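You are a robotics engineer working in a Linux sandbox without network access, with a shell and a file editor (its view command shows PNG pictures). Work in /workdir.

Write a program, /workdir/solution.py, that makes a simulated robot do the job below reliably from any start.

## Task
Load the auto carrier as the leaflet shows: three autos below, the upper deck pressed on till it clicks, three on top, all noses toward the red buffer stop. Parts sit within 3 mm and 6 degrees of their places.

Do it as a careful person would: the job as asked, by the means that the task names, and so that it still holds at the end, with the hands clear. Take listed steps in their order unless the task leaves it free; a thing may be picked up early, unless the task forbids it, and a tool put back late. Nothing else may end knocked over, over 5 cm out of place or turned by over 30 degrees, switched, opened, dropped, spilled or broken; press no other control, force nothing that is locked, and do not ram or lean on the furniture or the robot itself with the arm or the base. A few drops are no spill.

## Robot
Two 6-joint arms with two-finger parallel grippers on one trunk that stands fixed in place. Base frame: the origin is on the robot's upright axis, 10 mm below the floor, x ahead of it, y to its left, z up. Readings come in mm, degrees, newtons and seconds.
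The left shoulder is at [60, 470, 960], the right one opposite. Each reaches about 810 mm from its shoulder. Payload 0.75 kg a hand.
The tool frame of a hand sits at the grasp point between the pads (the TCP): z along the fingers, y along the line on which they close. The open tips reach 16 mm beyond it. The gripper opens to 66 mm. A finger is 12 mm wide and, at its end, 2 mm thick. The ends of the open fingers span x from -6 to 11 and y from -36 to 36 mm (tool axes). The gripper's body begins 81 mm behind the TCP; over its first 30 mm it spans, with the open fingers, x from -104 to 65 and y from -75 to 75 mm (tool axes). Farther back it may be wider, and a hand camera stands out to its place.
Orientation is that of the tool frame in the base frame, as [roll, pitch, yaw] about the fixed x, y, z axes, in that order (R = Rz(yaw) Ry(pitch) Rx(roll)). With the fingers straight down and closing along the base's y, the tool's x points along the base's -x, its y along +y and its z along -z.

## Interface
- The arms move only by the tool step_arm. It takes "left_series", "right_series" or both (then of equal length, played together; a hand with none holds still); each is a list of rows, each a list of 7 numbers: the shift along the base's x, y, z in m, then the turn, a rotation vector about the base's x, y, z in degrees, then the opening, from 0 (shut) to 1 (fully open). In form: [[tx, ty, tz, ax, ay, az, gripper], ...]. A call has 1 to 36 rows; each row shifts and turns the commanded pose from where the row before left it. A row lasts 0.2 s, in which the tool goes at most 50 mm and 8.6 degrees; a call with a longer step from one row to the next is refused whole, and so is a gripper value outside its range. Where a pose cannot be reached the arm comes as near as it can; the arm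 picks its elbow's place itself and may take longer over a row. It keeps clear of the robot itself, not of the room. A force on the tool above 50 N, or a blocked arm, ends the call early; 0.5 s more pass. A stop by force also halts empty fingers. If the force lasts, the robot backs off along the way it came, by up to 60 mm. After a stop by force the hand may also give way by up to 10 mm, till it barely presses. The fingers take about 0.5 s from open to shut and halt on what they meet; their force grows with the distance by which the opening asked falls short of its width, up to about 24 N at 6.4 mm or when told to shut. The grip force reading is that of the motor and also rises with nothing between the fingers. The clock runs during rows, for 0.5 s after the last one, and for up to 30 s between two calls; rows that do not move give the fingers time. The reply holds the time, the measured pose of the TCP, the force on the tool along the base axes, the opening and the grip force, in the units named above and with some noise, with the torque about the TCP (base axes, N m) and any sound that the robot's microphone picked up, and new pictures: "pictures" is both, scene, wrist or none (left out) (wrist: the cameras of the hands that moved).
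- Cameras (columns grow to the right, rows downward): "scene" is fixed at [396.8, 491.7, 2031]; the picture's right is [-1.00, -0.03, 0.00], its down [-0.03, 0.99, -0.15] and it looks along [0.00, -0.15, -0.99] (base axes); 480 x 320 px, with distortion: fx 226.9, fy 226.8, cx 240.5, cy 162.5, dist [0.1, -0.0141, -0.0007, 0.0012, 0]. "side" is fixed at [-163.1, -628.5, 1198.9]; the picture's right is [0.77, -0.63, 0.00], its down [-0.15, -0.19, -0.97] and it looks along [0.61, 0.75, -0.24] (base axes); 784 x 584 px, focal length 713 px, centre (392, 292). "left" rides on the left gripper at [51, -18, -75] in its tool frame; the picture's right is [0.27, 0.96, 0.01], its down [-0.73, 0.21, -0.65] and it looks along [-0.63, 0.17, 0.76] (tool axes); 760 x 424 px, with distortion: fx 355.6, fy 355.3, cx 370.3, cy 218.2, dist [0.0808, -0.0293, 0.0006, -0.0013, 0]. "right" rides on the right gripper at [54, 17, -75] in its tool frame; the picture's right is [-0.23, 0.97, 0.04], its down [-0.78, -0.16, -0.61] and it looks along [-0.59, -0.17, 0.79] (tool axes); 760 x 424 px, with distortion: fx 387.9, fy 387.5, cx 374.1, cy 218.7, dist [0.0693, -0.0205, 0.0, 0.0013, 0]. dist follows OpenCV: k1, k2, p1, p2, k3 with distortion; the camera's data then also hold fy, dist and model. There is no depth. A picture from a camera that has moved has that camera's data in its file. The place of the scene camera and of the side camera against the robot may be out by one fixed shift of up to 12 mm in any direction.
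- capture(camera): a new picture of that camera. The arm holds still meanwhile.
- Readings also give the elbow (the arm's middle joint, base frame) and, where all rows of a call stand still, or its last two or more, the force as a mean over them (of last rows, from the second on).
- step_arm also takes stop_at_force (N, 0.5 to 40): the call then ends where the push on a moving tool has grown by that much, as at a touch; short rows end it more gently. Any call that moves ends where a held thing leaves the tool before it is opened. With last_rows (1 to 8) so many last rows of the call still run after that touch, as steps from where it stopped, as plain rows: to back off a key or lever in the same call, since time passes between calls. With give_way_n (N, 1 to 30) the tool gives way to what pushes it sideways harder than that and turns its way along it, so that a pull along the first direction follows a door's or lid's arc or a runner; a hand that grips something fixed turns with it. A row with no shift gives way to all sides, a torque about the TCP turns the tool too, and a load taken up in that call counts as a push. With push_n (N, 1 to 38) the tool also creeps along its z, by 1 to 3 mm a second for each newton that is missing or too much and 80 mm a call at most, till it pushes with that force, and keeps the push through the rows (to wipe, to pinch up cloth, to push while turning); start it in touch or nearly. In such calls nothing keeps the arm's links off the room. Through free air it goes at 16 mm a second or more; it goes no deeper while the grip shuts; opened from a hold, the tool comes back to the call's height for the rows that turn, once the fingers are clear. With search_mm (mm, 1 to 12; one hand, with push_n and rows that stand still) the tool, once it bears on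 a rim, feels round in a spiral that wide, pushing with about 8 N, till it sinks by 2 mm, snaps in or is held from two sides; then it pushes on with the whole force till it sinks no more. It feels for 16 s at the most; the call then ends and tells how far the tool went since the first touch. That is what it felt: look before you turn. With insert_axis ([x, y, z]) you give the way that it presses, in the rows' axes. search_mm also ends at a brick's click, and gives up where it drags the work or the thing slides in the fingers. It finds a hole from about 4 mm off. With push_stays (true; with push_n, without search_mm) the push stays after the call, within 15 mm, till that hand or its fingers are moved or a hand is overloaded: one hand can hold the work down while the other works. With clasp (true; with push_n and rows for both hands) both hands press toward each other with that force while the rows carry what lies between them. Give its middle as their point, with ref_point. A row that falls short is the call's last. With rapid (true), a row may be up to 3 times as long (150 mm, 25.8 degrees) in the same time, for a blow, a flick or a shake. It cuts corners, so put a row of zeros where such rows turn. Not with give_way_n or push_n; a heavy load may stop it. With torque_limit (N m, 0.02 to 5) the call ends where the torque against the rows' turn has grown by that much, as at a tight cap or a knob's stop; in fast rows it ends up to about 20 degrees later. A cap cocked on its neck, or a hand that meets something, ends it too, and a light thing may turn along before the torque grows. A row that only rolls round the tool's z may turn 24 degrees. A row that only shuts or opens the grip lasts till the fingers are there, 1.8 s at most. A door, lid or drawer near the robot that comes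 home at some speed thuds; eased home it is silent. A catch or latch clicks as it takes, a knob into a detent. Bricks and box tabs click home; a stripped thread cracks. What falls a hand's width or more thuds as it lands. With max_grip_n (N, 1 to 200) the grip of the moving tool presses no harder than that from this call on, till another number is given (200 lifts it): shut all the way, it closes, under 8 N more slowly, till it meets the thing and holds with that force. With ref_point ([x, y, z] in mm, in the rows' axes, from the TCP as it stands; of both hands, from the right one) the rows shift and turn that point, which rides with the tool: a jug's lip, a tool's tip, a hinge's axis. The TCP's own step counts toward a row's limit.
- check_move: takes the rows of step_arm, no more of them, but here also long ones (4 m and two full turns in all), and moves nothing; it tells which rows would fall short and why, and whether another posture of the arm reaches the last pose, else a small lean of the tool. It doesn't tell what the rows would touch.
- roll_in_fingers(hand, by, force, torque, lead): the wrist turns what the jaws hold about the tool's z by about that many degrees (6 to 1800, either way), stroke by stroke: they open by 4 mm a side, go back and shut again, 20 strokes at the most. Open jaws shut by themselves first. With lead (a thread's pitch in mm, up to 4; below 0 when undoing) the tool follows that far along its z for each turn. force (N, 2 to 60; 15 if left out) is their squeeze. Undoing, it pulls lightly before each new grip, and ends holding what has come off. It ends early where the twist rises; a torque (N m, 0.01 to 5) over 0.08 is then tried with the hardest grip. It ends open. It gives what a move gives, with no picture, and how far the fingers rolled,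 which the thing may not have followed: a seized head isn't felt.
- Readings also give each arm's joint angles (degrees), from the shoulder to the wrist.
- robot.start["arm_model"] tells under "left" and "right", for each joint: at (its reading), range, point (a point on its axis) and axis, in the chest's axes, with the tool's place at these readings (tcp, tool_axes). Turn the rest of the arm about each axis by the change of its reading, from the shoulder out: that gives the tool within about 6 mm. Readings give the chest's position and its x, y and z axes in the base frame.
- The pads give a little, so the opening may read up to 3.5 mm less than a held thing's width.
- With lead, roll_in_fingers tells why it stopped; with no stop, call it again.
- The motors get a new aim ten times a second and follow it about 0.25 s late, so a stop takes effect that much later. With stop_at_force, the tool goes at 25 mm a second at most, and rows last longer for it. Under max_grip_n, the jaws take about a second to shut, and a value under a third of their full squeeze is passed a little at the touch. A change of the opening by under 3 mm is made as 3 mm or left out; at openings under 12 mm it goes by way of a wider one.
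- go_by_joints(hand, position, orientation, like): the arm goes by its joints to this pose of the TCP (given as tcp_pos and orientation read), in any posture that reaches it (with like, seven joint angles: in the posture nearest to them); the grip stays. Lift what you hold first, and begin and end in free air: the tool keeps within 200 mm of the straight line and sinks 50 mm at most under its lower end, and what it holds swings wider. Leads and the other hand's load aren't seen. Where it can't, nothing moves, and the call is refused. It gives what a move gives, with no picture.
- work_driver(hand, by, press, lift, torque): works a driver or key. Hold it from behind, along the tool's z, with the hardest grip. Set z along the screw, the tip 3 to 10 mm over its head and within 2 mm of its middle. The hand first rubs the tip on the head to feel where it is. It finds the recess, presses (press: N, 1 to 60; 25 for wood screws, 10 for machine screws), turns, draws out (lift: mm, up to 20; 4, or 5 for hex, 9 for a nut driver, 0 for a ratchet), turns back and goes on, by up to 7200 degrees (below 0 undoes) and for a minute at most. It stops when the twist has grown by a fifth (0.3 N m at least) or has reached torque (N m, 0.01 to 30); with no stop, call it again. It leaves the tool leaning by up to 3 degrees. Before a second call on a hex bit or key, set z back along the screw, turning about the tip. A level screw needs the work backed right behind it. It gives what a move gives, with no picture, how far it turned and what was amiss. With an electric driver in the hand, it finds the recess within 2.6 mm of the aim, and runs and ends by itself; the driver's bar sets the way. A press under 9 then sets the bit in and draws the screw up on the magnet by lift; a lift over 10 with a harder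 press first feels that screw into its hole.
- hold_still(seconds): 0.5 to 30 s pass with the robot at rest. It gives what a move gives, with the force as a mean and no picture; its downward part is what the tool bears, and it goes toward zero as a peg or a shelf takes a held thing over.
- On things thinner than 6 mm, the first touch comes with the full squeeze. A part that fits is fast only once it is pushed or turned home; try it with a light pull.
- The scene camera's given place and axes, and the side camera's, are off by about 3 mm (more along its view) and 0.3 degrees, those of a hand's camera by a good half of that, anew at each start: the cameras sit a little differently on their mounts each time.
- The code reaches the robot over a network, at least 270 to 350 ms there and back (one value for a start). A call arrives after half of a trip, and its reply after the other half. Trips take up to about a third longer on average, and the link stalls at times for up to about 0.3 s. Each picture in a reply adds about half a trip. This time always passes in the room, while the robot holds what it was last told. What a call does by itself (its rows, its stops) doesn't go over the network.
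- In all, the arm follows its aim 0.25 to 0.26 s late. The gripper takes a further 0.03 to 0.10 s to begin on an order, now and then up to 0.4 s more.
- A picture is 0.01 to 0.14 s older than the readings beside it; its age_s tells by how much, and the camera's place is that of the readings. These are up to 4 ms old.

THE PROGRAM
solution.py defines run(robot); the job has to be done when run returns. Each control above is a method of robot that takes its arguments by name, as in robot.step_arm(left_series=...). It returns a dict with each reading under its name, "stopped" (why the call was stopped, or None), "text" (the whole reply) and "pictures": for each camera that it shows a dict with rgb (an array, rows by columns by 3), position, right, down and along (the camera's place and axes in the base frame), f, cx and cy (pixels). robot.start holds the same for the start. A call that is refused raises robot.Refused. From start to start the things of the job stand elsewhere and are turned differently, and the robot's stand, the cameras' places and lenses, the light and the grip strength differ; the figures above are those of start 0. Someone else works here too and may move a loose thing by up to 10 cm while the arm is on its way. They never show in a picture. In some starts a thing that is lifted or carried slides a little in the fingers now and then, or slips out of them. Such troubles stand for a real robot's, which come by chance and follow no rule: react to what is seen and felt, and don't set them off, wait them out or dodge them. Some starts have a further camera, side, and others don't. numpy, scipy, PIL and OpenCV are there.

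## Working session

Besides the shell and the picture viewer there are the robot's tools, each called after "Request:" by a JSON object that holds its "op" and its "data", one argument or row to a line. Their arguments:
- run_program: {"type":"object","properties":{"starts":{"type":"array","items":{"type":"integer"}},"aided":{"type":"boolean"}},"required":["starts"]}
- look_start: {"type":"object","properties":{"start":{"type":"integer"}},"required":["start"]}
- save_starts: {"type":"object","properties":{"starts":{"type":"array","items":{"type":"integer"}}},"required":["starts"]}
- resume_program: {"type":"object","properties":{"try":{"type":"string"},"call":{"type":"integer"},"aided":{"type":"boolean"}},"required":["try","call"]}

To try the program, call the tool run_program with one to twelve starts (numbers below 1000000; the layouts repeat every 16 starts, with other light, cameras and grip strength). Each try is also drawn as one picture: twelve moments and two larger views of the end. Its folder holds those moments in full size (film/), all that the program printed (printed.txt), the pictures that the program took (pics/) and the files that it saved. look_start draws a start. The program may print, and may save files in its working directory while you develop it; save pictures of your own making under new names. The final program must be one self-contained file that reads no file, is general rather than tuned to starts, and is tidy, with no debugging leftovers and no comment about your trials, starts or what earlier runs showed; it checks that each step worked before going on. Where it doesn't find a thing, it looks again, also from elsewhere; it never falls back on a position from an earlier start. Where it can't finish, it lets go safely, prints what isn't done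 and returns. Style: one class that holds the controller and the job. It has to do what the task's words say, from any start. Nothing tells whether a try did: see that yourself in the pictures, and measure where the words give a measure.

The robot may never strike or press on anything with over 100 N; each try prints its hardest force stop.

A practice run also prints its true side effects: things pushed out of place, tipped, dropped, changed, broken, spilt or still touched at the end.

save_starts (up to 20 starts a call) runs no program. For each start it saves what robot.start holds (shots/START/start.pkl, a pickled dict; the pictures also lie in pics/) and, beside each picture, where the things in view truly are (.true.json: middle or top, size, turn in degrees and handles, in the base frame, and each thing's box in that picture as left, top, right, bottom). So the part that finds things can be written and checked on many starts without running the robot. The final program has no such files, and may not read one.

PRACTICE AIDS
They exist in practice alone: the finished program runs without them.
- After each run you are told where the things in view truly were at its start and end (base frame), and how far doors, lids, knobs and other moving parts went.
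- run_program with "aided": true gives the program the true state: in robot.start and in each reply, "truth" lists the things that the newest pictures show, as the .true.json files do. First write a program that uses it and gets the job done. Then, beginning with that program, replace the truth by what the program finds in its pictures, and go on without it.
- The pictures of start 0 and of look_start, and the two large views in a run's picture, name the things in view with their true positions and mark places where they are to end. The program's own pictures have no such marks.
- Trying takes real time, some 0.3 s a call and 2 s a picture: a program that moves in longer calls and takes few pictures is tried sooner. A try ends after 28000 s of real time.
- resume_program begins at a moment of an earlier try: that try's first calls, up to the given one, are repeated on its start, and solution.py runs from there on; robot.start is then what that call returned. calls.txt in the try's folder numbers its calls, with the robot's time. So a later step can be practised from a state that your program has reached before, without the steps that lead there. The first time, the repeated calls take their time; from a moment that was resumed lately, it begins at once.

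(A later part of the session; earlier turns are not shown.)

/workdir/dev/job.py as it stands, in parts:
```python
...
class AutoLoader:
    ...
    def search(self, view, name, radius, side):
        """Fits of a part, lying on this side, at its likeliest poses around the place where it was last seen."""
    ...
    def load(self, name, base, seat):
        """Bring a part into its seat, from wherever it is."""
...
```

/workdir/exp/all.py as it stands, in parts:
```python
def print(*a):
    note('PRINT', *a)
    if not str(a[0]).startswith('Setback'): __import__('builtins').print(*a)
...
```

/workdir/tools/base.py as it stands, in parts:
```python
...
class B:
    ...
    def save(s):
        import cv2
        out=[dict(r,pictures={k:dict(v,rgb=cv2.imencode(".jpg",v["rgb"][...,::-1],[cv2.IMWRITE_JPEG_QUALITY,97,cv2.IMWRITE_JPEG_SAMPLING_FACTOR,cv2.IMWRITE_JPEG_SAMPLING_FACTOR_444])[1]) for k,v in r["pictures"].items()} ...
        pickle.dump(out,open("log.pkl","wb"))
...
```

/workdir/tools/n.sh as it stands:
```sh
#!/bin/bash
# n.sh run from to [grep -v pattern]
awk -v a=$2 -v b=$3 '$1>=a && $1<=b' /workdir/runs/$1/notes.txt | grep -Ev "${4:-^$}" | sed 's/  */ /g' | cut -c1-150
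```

View /workdir/view/a.png

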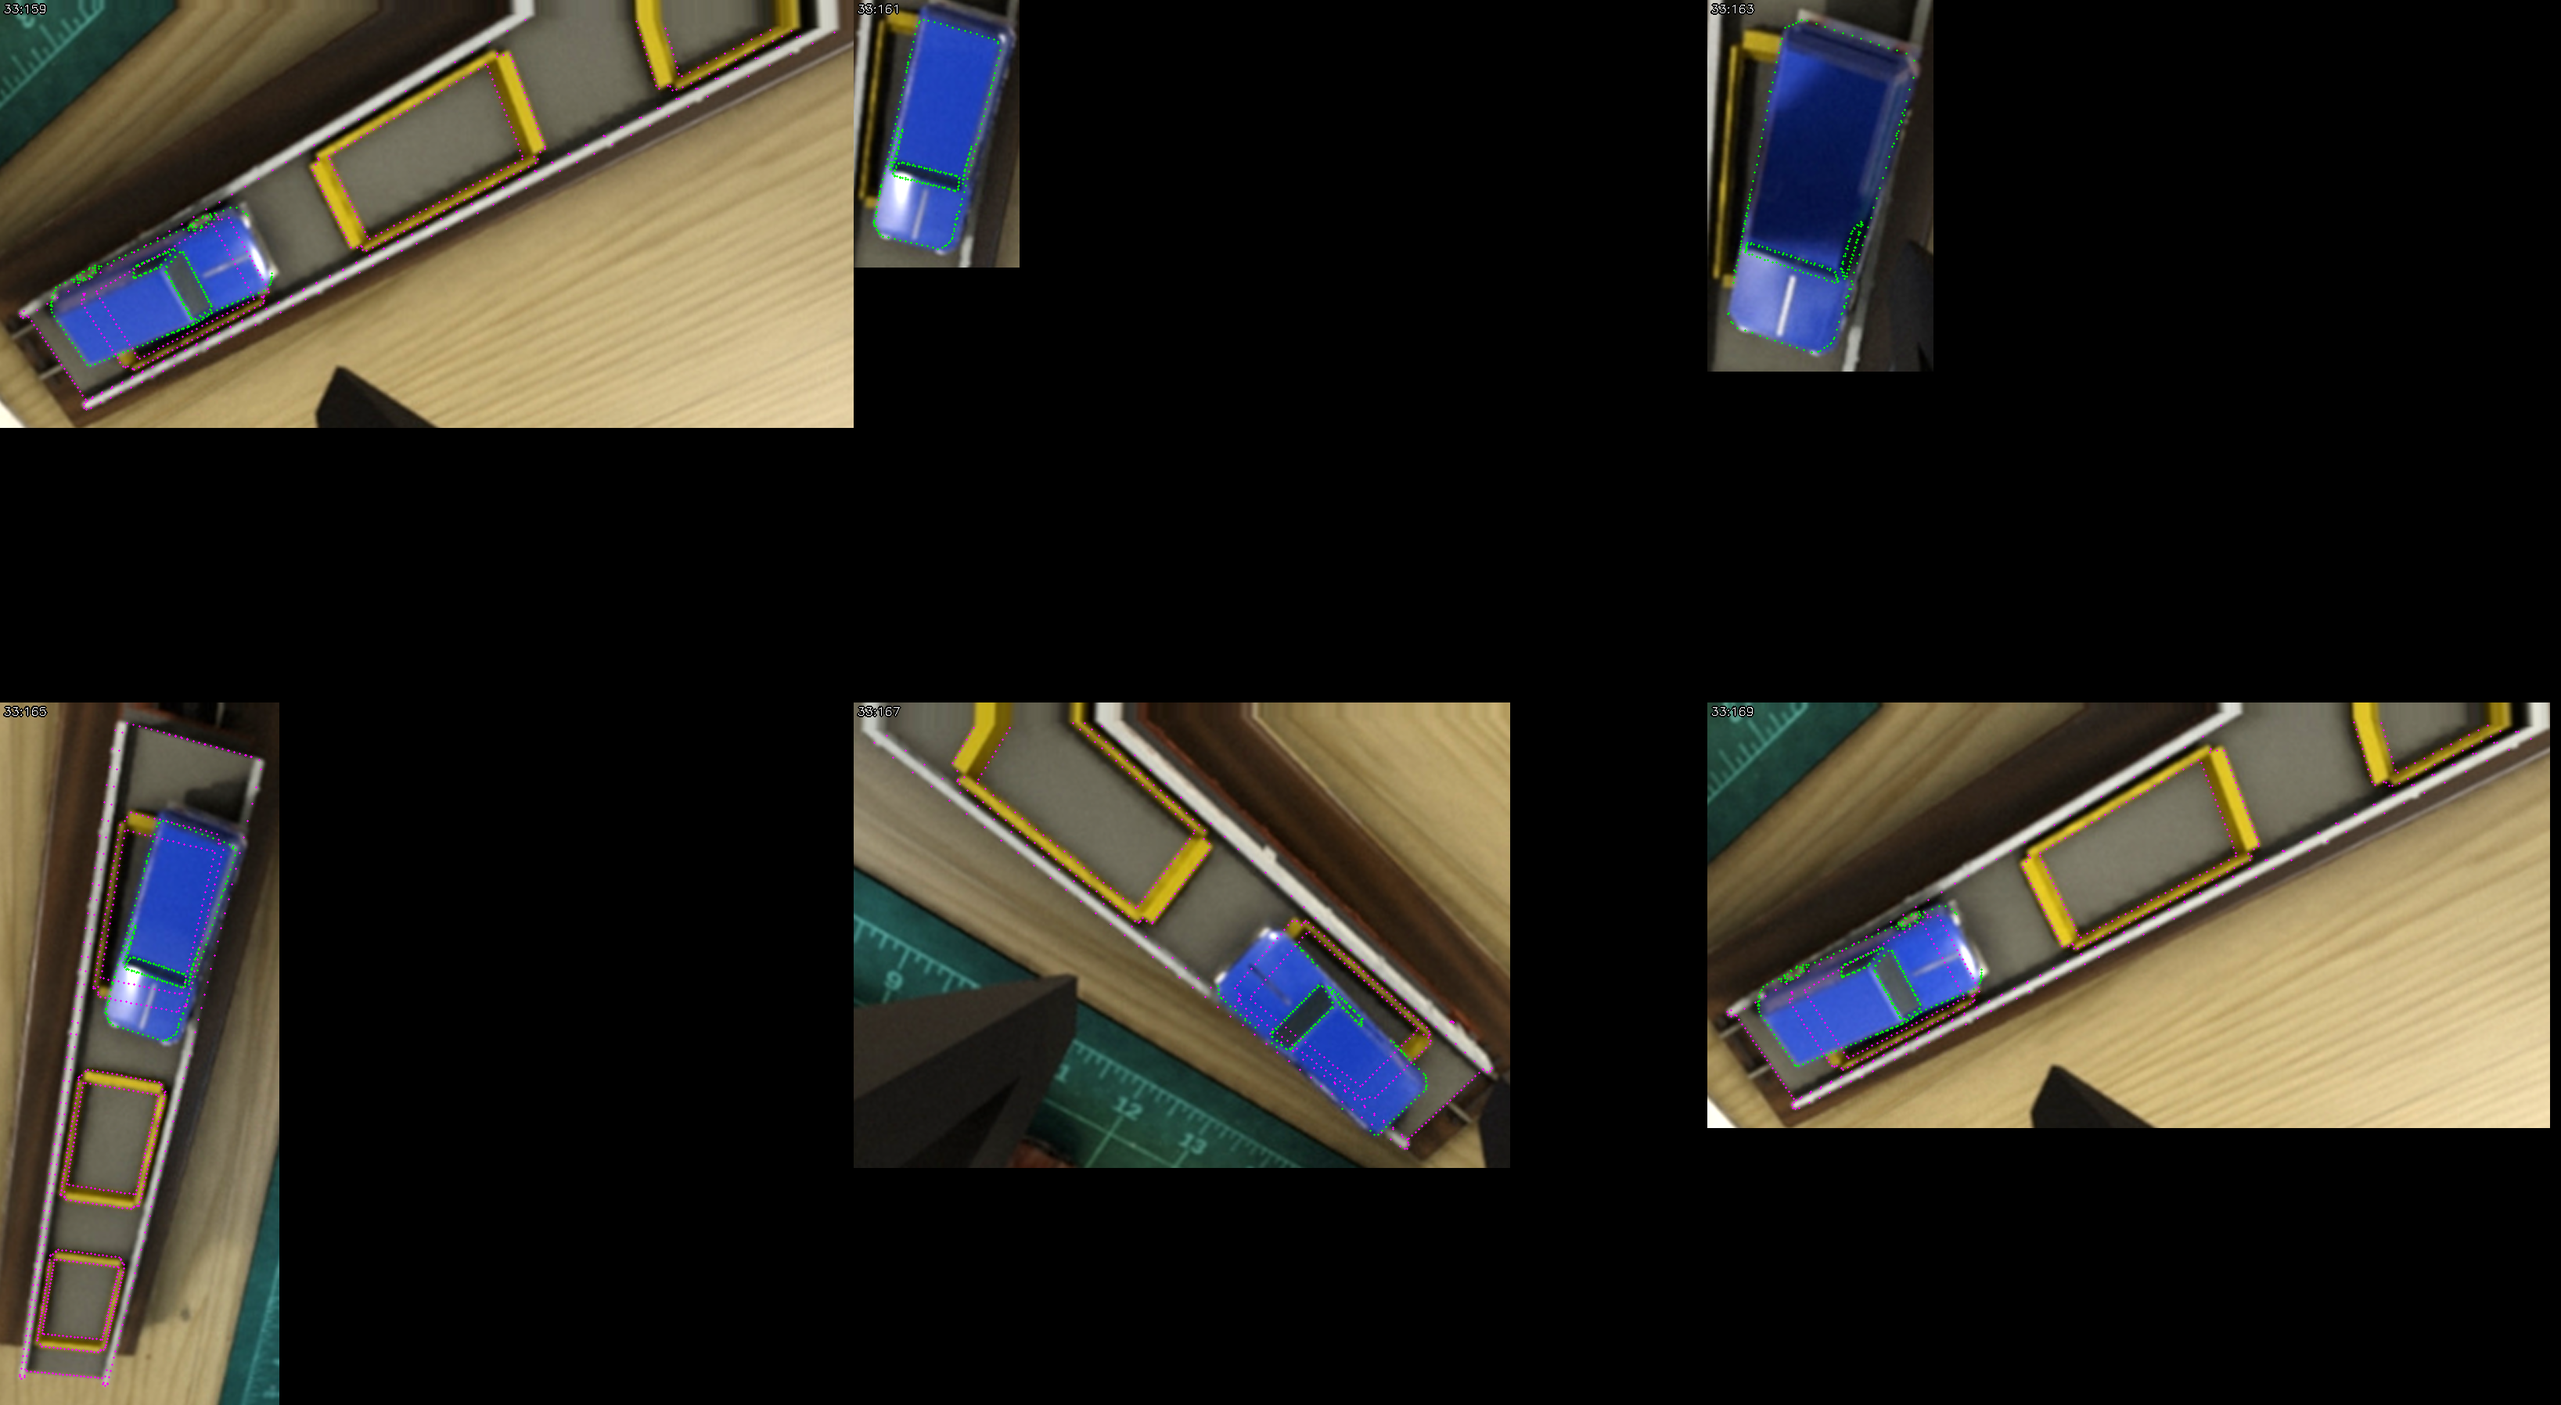

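```bash
cd /workdir; export OMP_NUM_THREADS=1 OPENBLAS_NUM_THREADS=1; cat tools/hist.py; grep -E "pick|seated|gripped" runs/018_start35/notes.txt | sed 's/  */ /g' | cut -c1-120; python3 tools/hist.py 018_start33 0 400 1.5 | grep -Ei "carrier|board" | head -20
```

```text
# hist.py RUN [from to]: true moves of things over a try
import sys,pickle,numpy as np
L=pickle.load(open(f'/workdir/runs/{sys.argv[1]}/log.pkl','rb'))
a,b=(int(x) for x in sys.argv[2:4]) if len(sys.argv)>3 else (0,9999)
last={}
for i,r in enumerate(L):
    for t in r.get('truth') or []:
        if 'yaw' not in t: continue
        v=np.r_[t['centre'],t['yaw'],t['tilt']]
        n=t['name']
        if n in last and np.abs(v-last[n]).max()>float(sys.argv[4] if len(sys.argv)>4 else 2):
            if a<=i<=b: print(i,n,last[n].astype(int).tolist(),'->',v.astype(int).tolist())
            last[n]=v
        last.setdefault(n,v)
25 pick left red 5.32 side 0 roll (2, -2) [-8. 0.14 4.27] lean -14.99 35
34 gripped 20.80 21.58 [-8.71 0.13 4.62]
51 seated? red [-1.09 2. 5.36 10.78 2.43 3.85]
53 seated? red [-1.75 0.76 3.35 9.44 1.32 3.78]
56 seated? red [-2.19 2.34 2.74 9.78 0.76 3.94]
56 pick left red 3.25 side 0 roll (-8, 2) [ 0. -0.56 5.02] lean -0.00 35
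64 gripped 20.40 21.71 [-1.62 -0.7 4.06]
77 seated? red [-0.06 -0.1 -1.54 1.33 2.34 1.21]
80 pick right teal 3.87 side 0 roll (0, 0) [-0. 0. 5.25] lean 35.00 35
87 gripped 20.40 21.70 [0.01 0. 5.38]
95 pick left teal 0.89 side 0 roll (2, -2) [0. 0.14 3.85] lean 9.99 35
103 gripped 20.40 21.71 [0.31 0.12 4.23]
123 seated? teal [ 0.44 -1.05 -1.84 -9.35 1.4 1.98]
125 seated? teal [ 0.47 -1.06 -0.13 -9.66 -0.1 1.91]
127 seated? teal [ 0.73 -1. 0.18 -10.23 -0.12 1.84]
127 pick left teal 7.37 side 0 roll (12, -2) [0. 0.83 6.72] lean 4.89 35
135 gripped 20.40 21.69 [0.35 0.61 7.74]
146 seated? teal [ 0.28 0.62 -2.74 1.59 1.33 0.83]
149 pick right yellow 4.03 side 0 roll (0, 2) [0. 0. 5.21] lean 35.00 35
156 gripped 20.80 21.68 [-0.16 0. 4.96]
164 pick left yellow 1.20 side 0 roll (-2, 2) [ 0. -0.14 4.27] lean 14.99 35
172 gripped 20.80 21.69 [-0.42 -0.12 4.92]
186 seated? yellow [ 0.44 0.31 -0.06 0.53 0.81 0.22]
188 seated? red [ 0.69 0.37 -0.21 0.04 0.25 0.42]
190 seated? teal [ 0.01 0.41 -1.1 -0. -0.01 1.4 ]
190 seated? yellow [0.55 0.51 0.04 0.54 0.75 0.2 ]
190 pick right deck 18.31 side 0 roll (20, 0) [70. 2.39 15.35] lean 18.75 47
199 gripped 33.60 34.03 [71.22 3.02 13.62]
202 pick left deck 1.56 side 0 roll (0, 0) [-18. 0. 14.95] lean 25.00 47
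209 gripped 33.60 34.09 [-17.26 -0. 15.52]
229 seated? deck [ 0.05 -0.17 0.99 0.84 -0.06 -0.06]
241 pick right blue 5.00 side 0 roll (2, -2) [0. 0.14 5.85] lean 34.98 35
249 gripped 20.40 21.72 [-0.02 0.15 5.51]
258 pick left blue 1.12 side 0 roll (-2, 2) [ 0. -0.14 4.02] lean 9.99 35
267 gripped 20.40 21.72 [-0.66 -0.11 4.81]
292 seated? blue [-0.23 1.05 -1.02 -4.05 0.79 -0.05]
295 pick right white 3.87 side 0 roll (0, 0) [0. 0. 5.21] lean 35.00 35
302 gripped 20.40 21.72 [-0.58 -0. 5.09]
312 pick left white 1.02 side 0 roll (2, -2) [0. 0.14 3.85] lean 9.99 35
320 gripped 20.40 21.72 [-0.89 0.11 4.69]
332 seated? white [ 3.1 -0.36 0.1 -1.69 -2.07 -1.91]
334 seated? white [ 3.09 -0.14 1.55 -1. -2.27 -1.63]
336 seated? white [ 3.27 0.18 2.03 -0.66 -2.27 -1.47]
336 pick left white 3.38 side 0 roll (2, -2) [0. 0.14 5.48] lean 29.98 35
343 gripped 20.00 21.72 [-1.21 0.13 5.59]
355 seated? white [ 0.59 -0.25 -1.13 -1.85 1.7 -1.4 ]
358 pick right orange 6.09 side 0 roll (-2, 0) [-8. -0.14 5.85] lean 34.98 35
367 gripped 20.80 21.72 [-7.63 -0.12 6.46]
377 pick left orange 1.05 side 0 roll (-2, 2) [ 0. -0.14 4.27] lean 14.99 35
387 gripped 20.40 21.72 [ 0.28 -0.17 3.51]
402 seated? orange [ 0.72 1.26 -1.49 9.99 0.23 -0.61]
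404 seated? orange [ 0.65 1.19 -1.28 10.61 0.34 -0.47]
406 seated? orange [ 0.55 1.53 -1.25 10.53 0.35 -0.6 ]
406 pick left orange 9.78 side 0 roll (-12, 2) [ 0. -0.83 8.61] lean 29.28 35
414 gripped 20.40 21.72 [-0.75 -0.67 9.38]
425 seated? orange [ 0.48 0.02 -3.07 2.76 0.46 -0.15]
427 seated? blue [ 0.46 0.33 -0.21 0.01 0.18 -0.07]
429 seated? white [ 0.8 0. -0.42 0.03 0.25 -0.97]
429 seated? orange [ 0.31 0.55 -3. 2.75 0.51 -0.21]
58 board of autos [439, -27, 808, -85, 0] -> [443, -29, 808, -86, 0]
131 auto carrier [538, 337, 824, -103, 0] -> [541, 336, 824, -103, 0]
132 auto carrier [541, 336, 824, -103, 0] -> [544, 335, 824, -103, 0]
296 auto carrier [544, 335, 824, -103, 0] -> [548, 334, 824, -102, 0]
```

```bash
cd /workdir; export OMP_NUM_THREADS=1 OPENBLAS_NUM_THREADS=1; for r in runs/018_*; do echo $r $(tail -1 $r/notes.txt | cut -d' ' -f1) $(grep -E " pick " $r/notes.txt | awk '{print substr($3,1,1) ":" $4}' | uniq -c | awk '{printf "%s%s ", $2, ($1>1?"x"$1:"")}'); done
```

```text
runs/018_start33 329 l:red l:orange l:yellow l:deck l:bluex5 r:white l:white r:teal l:tealx2
runs/018_start35 430 l:redx2 r:teal l:tealx2 r:yellow l:yellow r:deck l:deck r:blue l:blue r:white l:whitex2 r:orange l:orangex2
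runs/018_start37 323 r:red l:redx2 l:teal l:yellow r:deck l:deck r:blue l:blue r:white l:white r:orange l:orange
runs/018_start38 258 r:red l:red r:teal l:teal r:yellow l:yellow r:deck l:deck l:blue l:white l:orange
runs/018_start39 359 r:redx2 l:red l:orangex2 r:yellow l:yellow r:deck l:deck r:blue l:bluex4 r:white l:white l:teal
runs/018_start40 204 r:red l:red r:orange l:orange r:yellow l:yellow r:deck l:deck l:bluex14
runs/018_start41 308 r:red l:red r:teal l:teal r:yellow l:yellow r:deck l:deck r:blue l:bluex2 l:white l:orange
runs/018_start43 295 r:red l:redx2 l:teal r:yellow l:yellow l:deck l:blue r:white l:white l:orange
```

```bash
cd /workdir; export OMP_NUM_THREADS=1 OPENBLAS_NUM_THREADS=1; cat tools/rel.py; python3 tools/rel.py runs/018_* 2>&1 | cut -c1-170
```

```text
# rel.py RUN: at each 'seated?' note, the true offset of the part from its seat
import sys,pickle,numpy as np,re
for run in sys.argv[1:]:
  L=pickle.load(open(f'/workdir/runs/{run}/log.pkl','rb'));print('==',run)
  def at(i,n):
    for r in L[i::-1]:
        for t in r.get('truth') or []:
            if t['name'].startswith(n): return t
  for l in open(f'/workdir/runs/{run}/notes.txt'):
    w=l.split()
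    if len(w)>2 and w[1]=='seated?':
        i=int(w[0]);c=at(i,'auto carrier');t=at(i,'upper deck' if w[2]=='deck' else w[2]+' model');s=c['size'][0]/300
        a=np.radians(c['yaw']);d=np.subtract(t['centre'],c['centre']);x=d[0]*np.cos(a)+d[1]*np.sin(a);y=-d[0]*np.sin(a)+d[1]*np.cos(a)
        x-=72*s*round(x/72/s);z=d[2]-s*(25.5 if w[2]=='deck' else 20.7);z-=22.5*s*(z>12)
        m=[float(v) for v in re.findall(r'-?\d+\.\d*',l)]
        if max(abs(m[0])/1.6,abs(m[1])/1.2,abs(m[3])/4,abs(m[4])/(1.2 if w[2]=='deck' else 3),abs(m[5])/(.55 if w[2]=='deck' else 3))>1 or t['tilt']>1:
            print(i,w[2],' '.join('%.1f'%v for v in m[:2]+m[3:]),'| true %.1f %.1f %.1f yaw %d tilt %d'%(x,y,z,(t['yaw']-c['yaw']+90)%180-90,t['tilt']))
Traceback (most recent call last):
  File "/workdir/tools/rel.py", line 4, in <module>
    L=pickle.load(open(f'/workdir/runs/{run}/log.pkl','rb'));print('==',run)
                  ~~~~^^^^^^^^^^^^^^^^^^^^^^^^^^^^^^^^^^^^^
FileNotFoundError: [Errno 2] No such file or directory: '/workdir/runs/runs/018_start33/log.pkl'
```

```bash
cd /workdir; export OMP_NUM_THREADS=1 OPENBLAS_NUM_THREADS=1; cat > tools/land.py <<'E'
# land.py runs/...: the last miss before each release of an auto, and how it landed
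import sys,re,pickle,numpy as np
f=lambda l:[float(v) for v in re.findall(r'-?\d+\.\d*',l)]
rows=[]
for run in sys.argv[1:]:
    miss=None;n=0
    for l in open(run+'/notes.txt'):
        w=l.split()
        if len(w)<3: continue
        if w[1]=='pick': pick=l;n=0
        if w[1]=='miss': miss=f(l);mi=int(w[0]);n+=1
        if w[1]=='seated?' and miss and w[2]!='deck':
            s=f(l);bad=max(abs(s[0])/2.3,abs(s[1])/1.8,abs(s[3])/6.5,abs(s[5])/4)>1
            roll=re.search(r'roll \((.*?)\)',pick).group(1).replace(' ','');p=f(pick)
            rows.append((bad,f'{run[5:8]}/{run[-2:]}:{mi:3d} {w[2][:3]} n{n:2d} r{roll:7s} z{p[-2]:4.1f} l{p[-1]:3.0f} miss x{miss[0]:5.1f} y{miss[1]:5.1f}{miss[4]:5.1f} z{miss[2]:5.1f}{miss[5]:5.1f} -> x{s[0]:5.1f} y{s[1]:5.1f} r{s[3]:4.0f} w{s[5]:3.0f}',miss,s))
        if w[1]=='seated?': miss=None
for r in rows:
    if r[0]: print(r[1])
G=np.array([r[2] for r in rows if not r[0]]);print(len(G),'good of',len(rows),'rms',np.sqrt((G**2).mean(0)).round(2),'mean',G.mean(0).round(2))
E
python3 tools/land.py runs/017_* runs/018_*; tools/n.sh 018_start35 34 52; tools/n.sh 018_start35 387 403
```

```text
017/32:213 blu n 3 r0,0     z 4.5 l 25 miss x -0.1 y -1.6 -1.5 z -0.6 -0.5 -> x  0.1 y -1.1 r  -2 w -5
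017/33: 72 ora n 2 r0,0     z 3.2 l 10 miss x  1.1 y  0.3  0.3 z  0.2  0.2 -> x  1.0 y  1.6 r  12 w  0
017/35: 42 red n 2 r2,-2    z 4.3 l-15 miss x  0.6 y -0.7 -0.6 z  0.2  0.2 -> x  1.0 y  0.4 r  -9 w  4
017/35:107 tea n 2 r2,-2    z 4.3 l 15 miss x  0.5 y  0.8  0.8 z -1.4 -1.4 -> x  0.6 y  4.3 r   9 w-12
017/38: 85 tea n 2 r-4,0    z 6.4 l 35 miss x  0.2 y -0.8 -1.0 z -0.2 -0.1 -> x  4.9 y -1.2 r  -4 w -4
018/33:150 blu n 2 r-2,0    z 5.0 l 25 miss x -0.1 y  0.2  0.1 z  0.0 -0.1 -> x  0.8 y  2.8 r   6 w -1
018/33:294 tea n 3 r0,0     z 4.0 l 20 miss x  1.0 y -0.1  0.0 z -0.1 -0.1 -> x  0.6 y  3.6 r  -3 w -5
018/35: 45 red n 4 r2,-2    z 4.3 l-15 miss x  0.2 y  1.0  1.0 z  0.6  0.7 -> x -1.1 y  2.0 r  11 w  4
018/35:118 tea n 6 r2,-2    z 3.9 l 10 miss x  1.3 y  0.6  0.5 z  0.7  0.5 -> x  0.4 y -1.1 r  -9 w  2
018/35:327 whi n 2 r2,-2    z 3.9 l 10 miss x -0.2 y -0.4 -0.3 z -0.8 -0.8 -> x  3.1 y -0.4 r  -2 w -2
018/35:397 ora n 3 r-2,2    z 4.3 l 15 miss x  0.2 y  0.3  0.4 z -1.3 -1.2 -> x  0.7 y  1.3 r  10 w -1
018/37: 60 red n 2 r0,0     z 2.8 l -5 miss x -0.3 y -0.5 -0.6 z -0.1 -0.1 -> x -0.7 y -1.1 r -12 w  2
018/39: 90 ora n 2 r0,0     z 4.5 l 25 miss x  0.3 y  0.2  0.1 z -1.8 -1.9 -> x  0.4 y  1.8 r  12 w  0
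018/41:233 blu n 3 r0,0     z 3.6 l 15 miss x  0.1 y -0.5 -0.5 z -0.9 -0.8 -> x -0.4 y -0.4 r  -4 w -4
018/43: 56 red n 2 r-2,2    z 4.3 l 15 miss x -1.1 y -0.5 -0.7 z -0.6 -0.8 -> x -0.4 y -0.3 r -10 w  0
018/43:260 whi n 6 r0,0     z 3.7 l 15 miss x  1.3 y  0.1  0.2 z  0.5  0.5 -> x  2.5 y  0.9 r  -3 w -0
74 good of 90 rms [0.64 0.55 1.07 0.64 0.55 1.07] mean [-0.12 -0.01 -0.58 -0.12 -0.02 -0.57]
34 gripped 20.80 21.58 [-8.71 0.13 4.62]
35 drive left 14 [490.94 363.67 880.72] err [ 3.21 0.03 0.48 0.34 -0.25 0.3 ]
36 hold 19 0.55 0.56 148 [ 2.65 0.14 -0.16 0.05 0.18 0.23]
36 see carrier 1 0.69 0.75 261 [ 0.32 0.67 -1.78 -0.19 0.41 0.07] 
37 drive left 3 [490.08 366.61 861.79] err [ 0.51 -1.66 0.07 0.03 -0.24 -0.48]
38 drive left 1 [490.08 366.61 855.79] err [ 1.27 1. 0.01 0.07 -0.03 -0.13]
39 drive left 1 [490.08 366.61 855.79] err [ 0.47 -0.47 0.08 0.12 -0.12 0.4 ]
40 hold 19 0.58 0.53 151 [ 0.16 -0.04 -0.4 -0.38 0.57 -0.08]
40 see carrier 1 0.65 0.69 291 [ 0.49 -0.34 -1.43 -0.3 0.16 0.16] 
40 miss [0.32 0.26 4.31 0.33 0.1 4.84]
41 drive left 2 [490.03 366.4 850.95] err [ 1.66 0.44 0.23 0.27 -0.16 0.1 ]
41 miss [-0.08 1.87 -0.32 -0.08 1.8 -0.19]
42 drive left 1 [490.03 366.4 855.45] err [ 0.38 1.33 0.43 0.26 -0.16 -0.2 ]
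43 drive left 1 [490.03 366.4 855.45] err [-0.42 0.73 0.75 0.09 0.09 0.02]
44 hold 19 0.59 0.53 157 [ 0.21 0.27 -0.15 0.91 -0.1 0.35]
44 see carrier 1 0.66 0.67 299 [ 0.55 -0.15 -0.86 -0.12 -0. 0.1 ] 
44 miss [-0.39 -0.26 4.47 -0.39 -0.51 4.45]
45 drive left 2 [490.43 366.56 851.1 ] err [ 0.93 0.01 1.11 0.18 -0.35 0.02]
45 miss [0.2 1.04 0.6 0.2 1.02 0.65]
48 drive left 4 [492.69 366.76 884.57] err [-0.67 0.64 -0.34 -0.03 -0.21 0.13]
49 drive left 1 [492.02 367.39 914.23] err [ 0.37 0.13 1.77 0.06 -0.18 -0.07]
50 drive left 5 [485.98 359.05 918.11] err [ 0.32 -1.17 2.76 -0.45 -0.49 -0.17]
51 see red 14 0.65 0.68 290 [ -1.31 3.16 1.01 5.47 -11.02 3.61] 
51 see carrier 1 0.59 0.73 493 [-0.33 -0.21 -0.36 0.08 -0.2 -0.03] 
51 seated? red [-1.09 2. 5.36 10.78 2.43 3.85]
52 drive left 18 [500.87 365.04 919.27] err [-0.46 -0.83 0.42 -0.28 -0.25 0.32]
387 gripped 20.40 21.72 [ 0.28 -0.17 3.51]
389 drive left 42 [531.08 222.29 899.91] err [-2.05 -1.67 -3.09 0.24 0.38 0.13]
390 hold 19 0.48 0.48 183 [ 1.34 -2.02 -4.78 -1.18 -7.56 0.27]
390 see deck 1 0.81 0.72 120 [ 0.53 -0.07 0.38 -0.27 0.42 0.01] 
391 drive left 4 [533.69 221.07 889.19] err [-2.67 -0.01 -1.71 0.13 0.64 -0.25]
392 drive left 1 [533.69 221.07 883.19] err [-0.19 0.3 1.03 0.12 -0.08 0.06]
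393 hold 19 0.45 0.49 173 [ 0.24 -0.26 -2.35 -0.57 -3.18 0.4 ]
393 see deck 1 0.66 0.65 119 [ 0.28 -1.52 0.6 -0.01 1.17 -0.01] 
393 miss [-1.85 -0.03 4.02 -1.79 -0.25 1.99]
394 drive left 1 [534.85 218.29 885.79] err [-0.79 -1.96 -0.26 -0.23 0.13 -0.16]
395 drive left 1 [534.85 218.29 885.79] err [ 0.01 -0.17 -0.16 -0.13 0.15 0.04]
396 hold 19 0.50 0.49 173 [-1.4 0.4 6.56 0.29 12.82 -0. ]
396 see deck 1 0.51 0.68 94 [-0.27 0.19 0.08 0.25 0.8 -0.04] 
396 miss [-0.79 0.71 7.27 0.02 0.73 14.66]
397 drive left 4 [533.39 222.11 873.21] err [ 0.42 -0.19 -0.69 0.25 -0.14 -0.29]
397 miss [ 0.22 0.27 -1.29 0.22 0.44 -1.17]
400 drive left 4 [532.98 222.01 904.12] err [-0.71 0.98 0.32 0.07 0.21 0.02]
401 drive left 4 [537.29 236.66 938.1 ] err [ 1.36 1.59 -2.12 0.19 0.16 0.05]
402 see orange 2 0.78 0.55 445 [ 1.58 0.27 -2.59 1.71 -8.19 -0.34] 
402 see deck 1 0.80 0.64 229 [-0.67 0.61 1.3 -0.25 0.93 -0.07] 
402 seated? orange [ 0.72 1.26 -1.49 9.99 0.23 -0.61]
403 drive left 15 [527.2 206.74 937.48] err [ 0.58 0.39 1.23 0.02 -0.1 0.47]
```

```bash
cd /workdir; export OMP_NUM_THREADS=1 OPENBLAS_NUM_THREADS=1; python3 tools/land.py runs/017_* runs/018_* | grep -v good > /tmp/bad.txt; cat > tools/land2.py <<'E'
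import sys,re,pickle,numpy as np
from scipy.spatial.transform import Rotation as R
for l in open('/tmp/bad.txt'):
    run=f'runs/{l[:3]}_start{l[4:6]}';i=int(l[7:10]);nm=l[11:14]
    L=pickle.load(open(run+'/log.pkl','rb'))
    def at(i,n):
        for r in L[i::-1]:
            for t in r.get('truth') or []:
                if t['name'].startswith(n) and ('model' in t['name'] or n.startswith('auto')): return t
    out=[]
    for k in range(i-1,i+5):
        c=at(k,'auto carrier');t=at(k,nm);s=c['size'][0]/300
        a=np.radians(c['yaw']);d=np.subtract(t['centre'],c['centre']);x=d[0]*np.cos(a)+d[1]*np.sin(a);y=-d[0]*np.sin(a)+d[1]*np.cos(a)
        x-=72*s*round(x/72/s);z=d[2]-s*20.7;z-=22.5*s*(z>16)
        out.append('%4.1f %4.1f %4.1f w%3d t%2d'%(x,y,z,(t['yaw']-c['yaw']+90)%180-90,t['tilt']))
    p=[np.array(L[k]['left_tcp_pos']) for k in (i,i+1,i+2)];u=np.array([-np.sin(a),np.cos(a),0])
    print(l[:14],'|'.join(out[1:5]),'dy %.1f %.1f dz %.1f'%((p[1]-p[0])@u,(p[2]-p[1])@u,p[2][2]-p[0][2]))
E
python3 tools/land2.py
```

```text
017/32:213 blu  0.2 -0.8  8.6 w  0 t 3| 0.9 -1.5  8.6 w  0 t 3| 0.2 -0.8  5.6 w -5 t 5| 0.2 -0.8  5.6 w -5 t 5 dy -0.9 0.1 dz 0.3
017/33: 72 ora -0.0  0.0  8.5 w  0 t 2|-0.0  0.0  8.5 w  0 t 2|-0.0  0.0  2.5 w  0 t 0|-0.0  0.0  2.5 w  0 t 0 dy -0.1 -0.3 dz -0.7
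017/35: 42 red  1.2 -0.8  8.4 w  0 t 2| 0.9 -1.7  8.4 w  0 t 2| 0.5  0.5  4.4 w  4 t10| 0.5  0.5  4.4 w  4 t10 dy -0.7 1.0 dz 0.0
017/35:107 tea  0.8  2.9 12.4 w  1 t 6| 0.8  2.9 13.4 w  1 t 6| 0.1  4.1  5.4 w-11 t10| 0.1  4.1  5.4 w-11 t10 dy -0.4 1.6 dz 1.1
017/38: 85 tea -0.0  0.0  9.5 w  0 t 2|-0.0  0.0  9.5 w  0 t 2| 5.4 -0.6  4.5 w -4 t 5| 5.4 -0.6  4.5 w -4 t 5 dy 0.0 0.5 dz -0.3
018/33:150 blu -1.2  0.5  9.4 w  0 t 7|-0.5  1.7  9.4 w  0 t 7| 0.1  3.9  4.4 w -5 t11| 0.1  3.9  4.4 w -5 t11 dy 1.2 -0.7 dz -0.1
018/33:294 tea  1.0  0.5  6.4 w  0 t 6| 1.0  0.5  6.4 w  0 t 6| 1.0 -0.7  4.4 w -4 t 6|-0.0 -1.0  4.4 w -6 t 6 dy -0.1 -0.1 dz 0.2
018/35: 45 red -0.3  1.7  7.4 w  0 t 2| 0.0  2.7  8.4 w  0 t 1|-0.3  1.7  4.4 w  4 t 9|-0.3  1.7  4.4 w  4 t 9 dy 1.2 0.2 dz 0.4
018/35:118 tea  1.2  0.7  4.4 w  3 t 9| 1.2  0.7  4.4 w  3 t 9|-0.3 -1.0  4.4 w  2 t10|-0.3 -1.0  4.4 w  2 t10 dy -0.1 -1.7 dz 0.3
018/35:327 whi  2.2  0.4  7.9 w  1 t 3| 2.4  1.4  7.9 w  1 t 3| 1.9 -0.5  3.9 w -1 t 3| 1.9 -0.5  3.9 w -1 t 3 dy 0.8 0.0 dz 0.1
018/35:397 ora  0.1  1.5  9.9 w -1 t 4| 0.1  1.5  8.9 w -1 t 4| 0.1  1.5  4.9 w  0 t10| 0.1  1.5  4.9 w  0 t10 dy 0.0 0.1 dz -0.4
018/37: 60 red -0.6 -0.3  5.5 w  1 t 3|-1.4 -0.8  5.5 w  1 t 3| 0.3 -0.9  4.5 w  3 t11| 0.3 -0.9  4.5 w  3 t11 dy 0.0 -0.6 dz 0.1
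018/39: 90 ora  0.3  1.0  6.2 w  1 t 6| 0.3  1.0  6.2 w  1 t 6| 0.3  1.0  4.2 w  0 t10| 0.3  1.0  4.2 w  1 t10 dy 0.0 1.9 dz 0.2
018/41:233 blu -2.3 -2.1 12.0 w  1 t 5|-2.3 -2.1 12.0 w  1 t 5|-1.1 -1.4  5.0 w -4 t 6|-1.1 -1.4  5.0 w -4 t 6 dy -0.2 0.4 dz -0.1
018/43: 56 red -2.0 -1.6  6.8 w  0 t 1|-2.0 -1.6  6.8 w  0 t 1|-0.3 -0.1  4.8 w  0 t10|-0.3 -0.1  4.8 w  0 t10 dy -0.5 -0.6 dz 0.0
018/43:260 whi  1.9  0.5  8.6 w  0 t 3| 2.9  0.8  7.6 w  0 t 3| 0.7  1.2  2.6 w  0 t 0| 0.7  1.2  2.6 w  0 t 0 dy 0.6 0.3 dz -0.2
```

```bash
cd /workdir; export OMP_NUM_THREADS=1 OPENBLAS_NUM_THREADS=1; cat > tools/land3.py <<'E'
# true pose of each auto just before its release, with what was believed
import sys,re,pickle,numpy as np
f=lambda l:[float(v) for v in re.findall(r'-?\d+\.\d*',l)]
A=[]
for run in sys.argv[1:]:
    L=pickle.load(open(run+'/log.pkl','rb'));miss=None;row=[]
    def at(i,n):
        for r in L[i::-1]:
            for t in r.get('truth') or []:
                if t['name'].startswith(n) and ('model' in t['name'] or n.startswith('auto')): return t
    for l in open(run+'/notes.txt'):
        w=l.split()
        if len(w)<3: continue
        if w[1]=='gripped': H=np.zeros(6);gi=int(w[0])
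        if w[1]=='hold': H+=f(l)[-6:]
        if w[1]=='miss': miss=f(l);mi=int(w[0])
        if w[1]=='seated?' and miss and w[2]!='deck':
            s=f(l);bad=max(abs(s[0])/2.3,abs(s[1])/1.8,abs(s[3])/6.5,abs(s[5])/4)>1
            c=at(mi,'auto carrier');t=at(mi,w[2]);e=at(len(L)-1,w[2]);u=at(mi+3,w[2])
            if e['tilt']>1 or np.abs(np.subtract(e['centre'],t['centre'])).max()>25: miss=None;continue
            z=t['centre'][2]-e['centre'][2];bad=u['tilt']>1
            A.append((z,t['tilt'],H[2],H[4],bad,miss[2]))
            row.append('%s z%.0f t%d h%.0f/%.0f%s'%(w[2][0],z,t['tilt'],H[2],H[4],'*'*bad))
        if w[1]=='seated?': miss=None
    print(run[5:8],run[-2:],' | '.join(row))
A=np.array(A,float);np.save('/tmp/land.npy',A)
for z in range(0,12):
    m=A[:,0].round()==z
    if m.any(): print(z,m.sum(),int(A[m,4].sum()),end='; ')
print();print(np.corrcoef(np.c_[A[:,0]-A[:,5],A[:,1],A[:,2],np.abs(A[:,3])].T).round(2), A.mean(0).round(2), (A[:,0]-A[:,5]).std(), (A[:,0]-A[:,5]+A[:,2]).std(),(A[:,0]-A[:,5]+A[:,2]).mean())
E
python3 tools/land3.py runs/017_* runs/018_*
```

```text
017 32 r z5 t1 h-3/-2 | t z5 t3 h-5/-3 | y z3 t1 h1/-1 | b z5 t3 h-0/-1* | b z4 t1 h2/1 | w z3 t1 h0/-1 | o z8 t5 h-2/-6
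017 33 r z2 t6 h-0/-1 | o z6 t2 h1/-1 | y z4 t2 h1/1
017 35 r z6 t2 h-1/-1* | r z6 t3 h-2/3 | t z10 t6 h-4/-4* | t z6 t4 h1/1 | y z4 t2 h-0/1
017 37 r z4 t1 h-1/-1 | t z1 t3 h1/0 | y z5 t0 h-1/-0
017 38 r z2 t2 h0/0 | t z6 t2 h-2/-1* | t z3 t2 h0/-0 | y z3 t1 h-0/0 | r z1 t3 h1/1
017 39 r z1 t3 h-3/-1 | o z6 t3 h2/-1 | y z5 t3 h1/0
017 40 r z4 t0 h-3/-2 | o z4 t0 h2/0 | y z4 t1 h-0/-0
017 42 r z2 t3 h-3/0 | o z3 t3 h1/0 | y z3 t1 h1/-1 | b z3 t2 h-2/-6 | w z5 t3 h1/-2 | t z5 t2 h2/0
018 33 r z3 t5 h-1/-1 | o z5 t2 h-0/-2 | y z4 t1 h2/0 | b z7 t7 h-3/-2* | b z6 t5 h1/1 | w z8 t6 h-1/2 | t z4 t6 h4/3* | t z10 t3 h-0/2
018 35 r z5 t2 h-1/1* | r z3 t3 h-0/-3 | t z2 t9 h5/6* | t z5 t2 h-0/1 | y z3 t2 h2/0 | b z3 t7 h1/1 | w z5 t3 h2/1* | w z4 t3 h-0/1 | o z7 t4 h-1/2* | o z7 t3 h1/-0
018 37 r z3 t3 h3/0* | r z4 t4 h0/0 | t z3 t1 h1/1 | y z5 t1 h1/-0 | b z4 t1 h1/0 | w z3 t3 h1/-1 | o z10 t6 h-3/-7
018 38 r z2 t1 h2/0 | t z4 t3 h2/-1 | y z4 t1 h-1/0 | b z4 t1 h1/0 | w z5 t1 h-2/-0 | o z5 t1 h1/0
018 39 r z3 t2 h-1/1 | o z4 t6 h1/-0* | o z4 t2 h2/-0 | y z5 t3 h-3/5 | b z5 t3 h-2/2 | w z3 t1 h2/-1 | t z4 t2 h1/0
018 40 r z4 t2 h0/0 | o z2 t2 h0/0 | y z4 t2 h2/-0
018 41 r z2 t2 h1/1 | t z5 t2 h1/-1 | y z3 t3 h0/-0 | b z9 t5 h-1/2* | b z3 t3 h-0/-3 | w z3 t3 h-0/2 | o z4 t5 h-1/0
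018 43 r z4 t1 h-0/-1* | r z3 t2 h-1/-1 | t z7 t3 h1/3 | y z6 t1 h1/-0 | b z4 t4 h1/0 | w z6 t3 h-1/0 | o z6 t2 h-0/-1
1 3 0; 2 7 1; 3 20 1; 4 23 3; 5 17 3; 6 10 2; 7 4 2; 8 2 0; 9 1 1; 10 3 1; 
[[ 1.    0.27 -0.33  0.39]
 [ 0.27  1.   -0.02  0.48]
 [-0.33 -0.02  1.   -0.29]
 [ 0.39  0.48 -0.29  1.  ]] [ 4.41  2.71  0.06 -0.12  0.16 -0.54] 1.8320595440212921 2.0609544983925394 5.005666666666667
```

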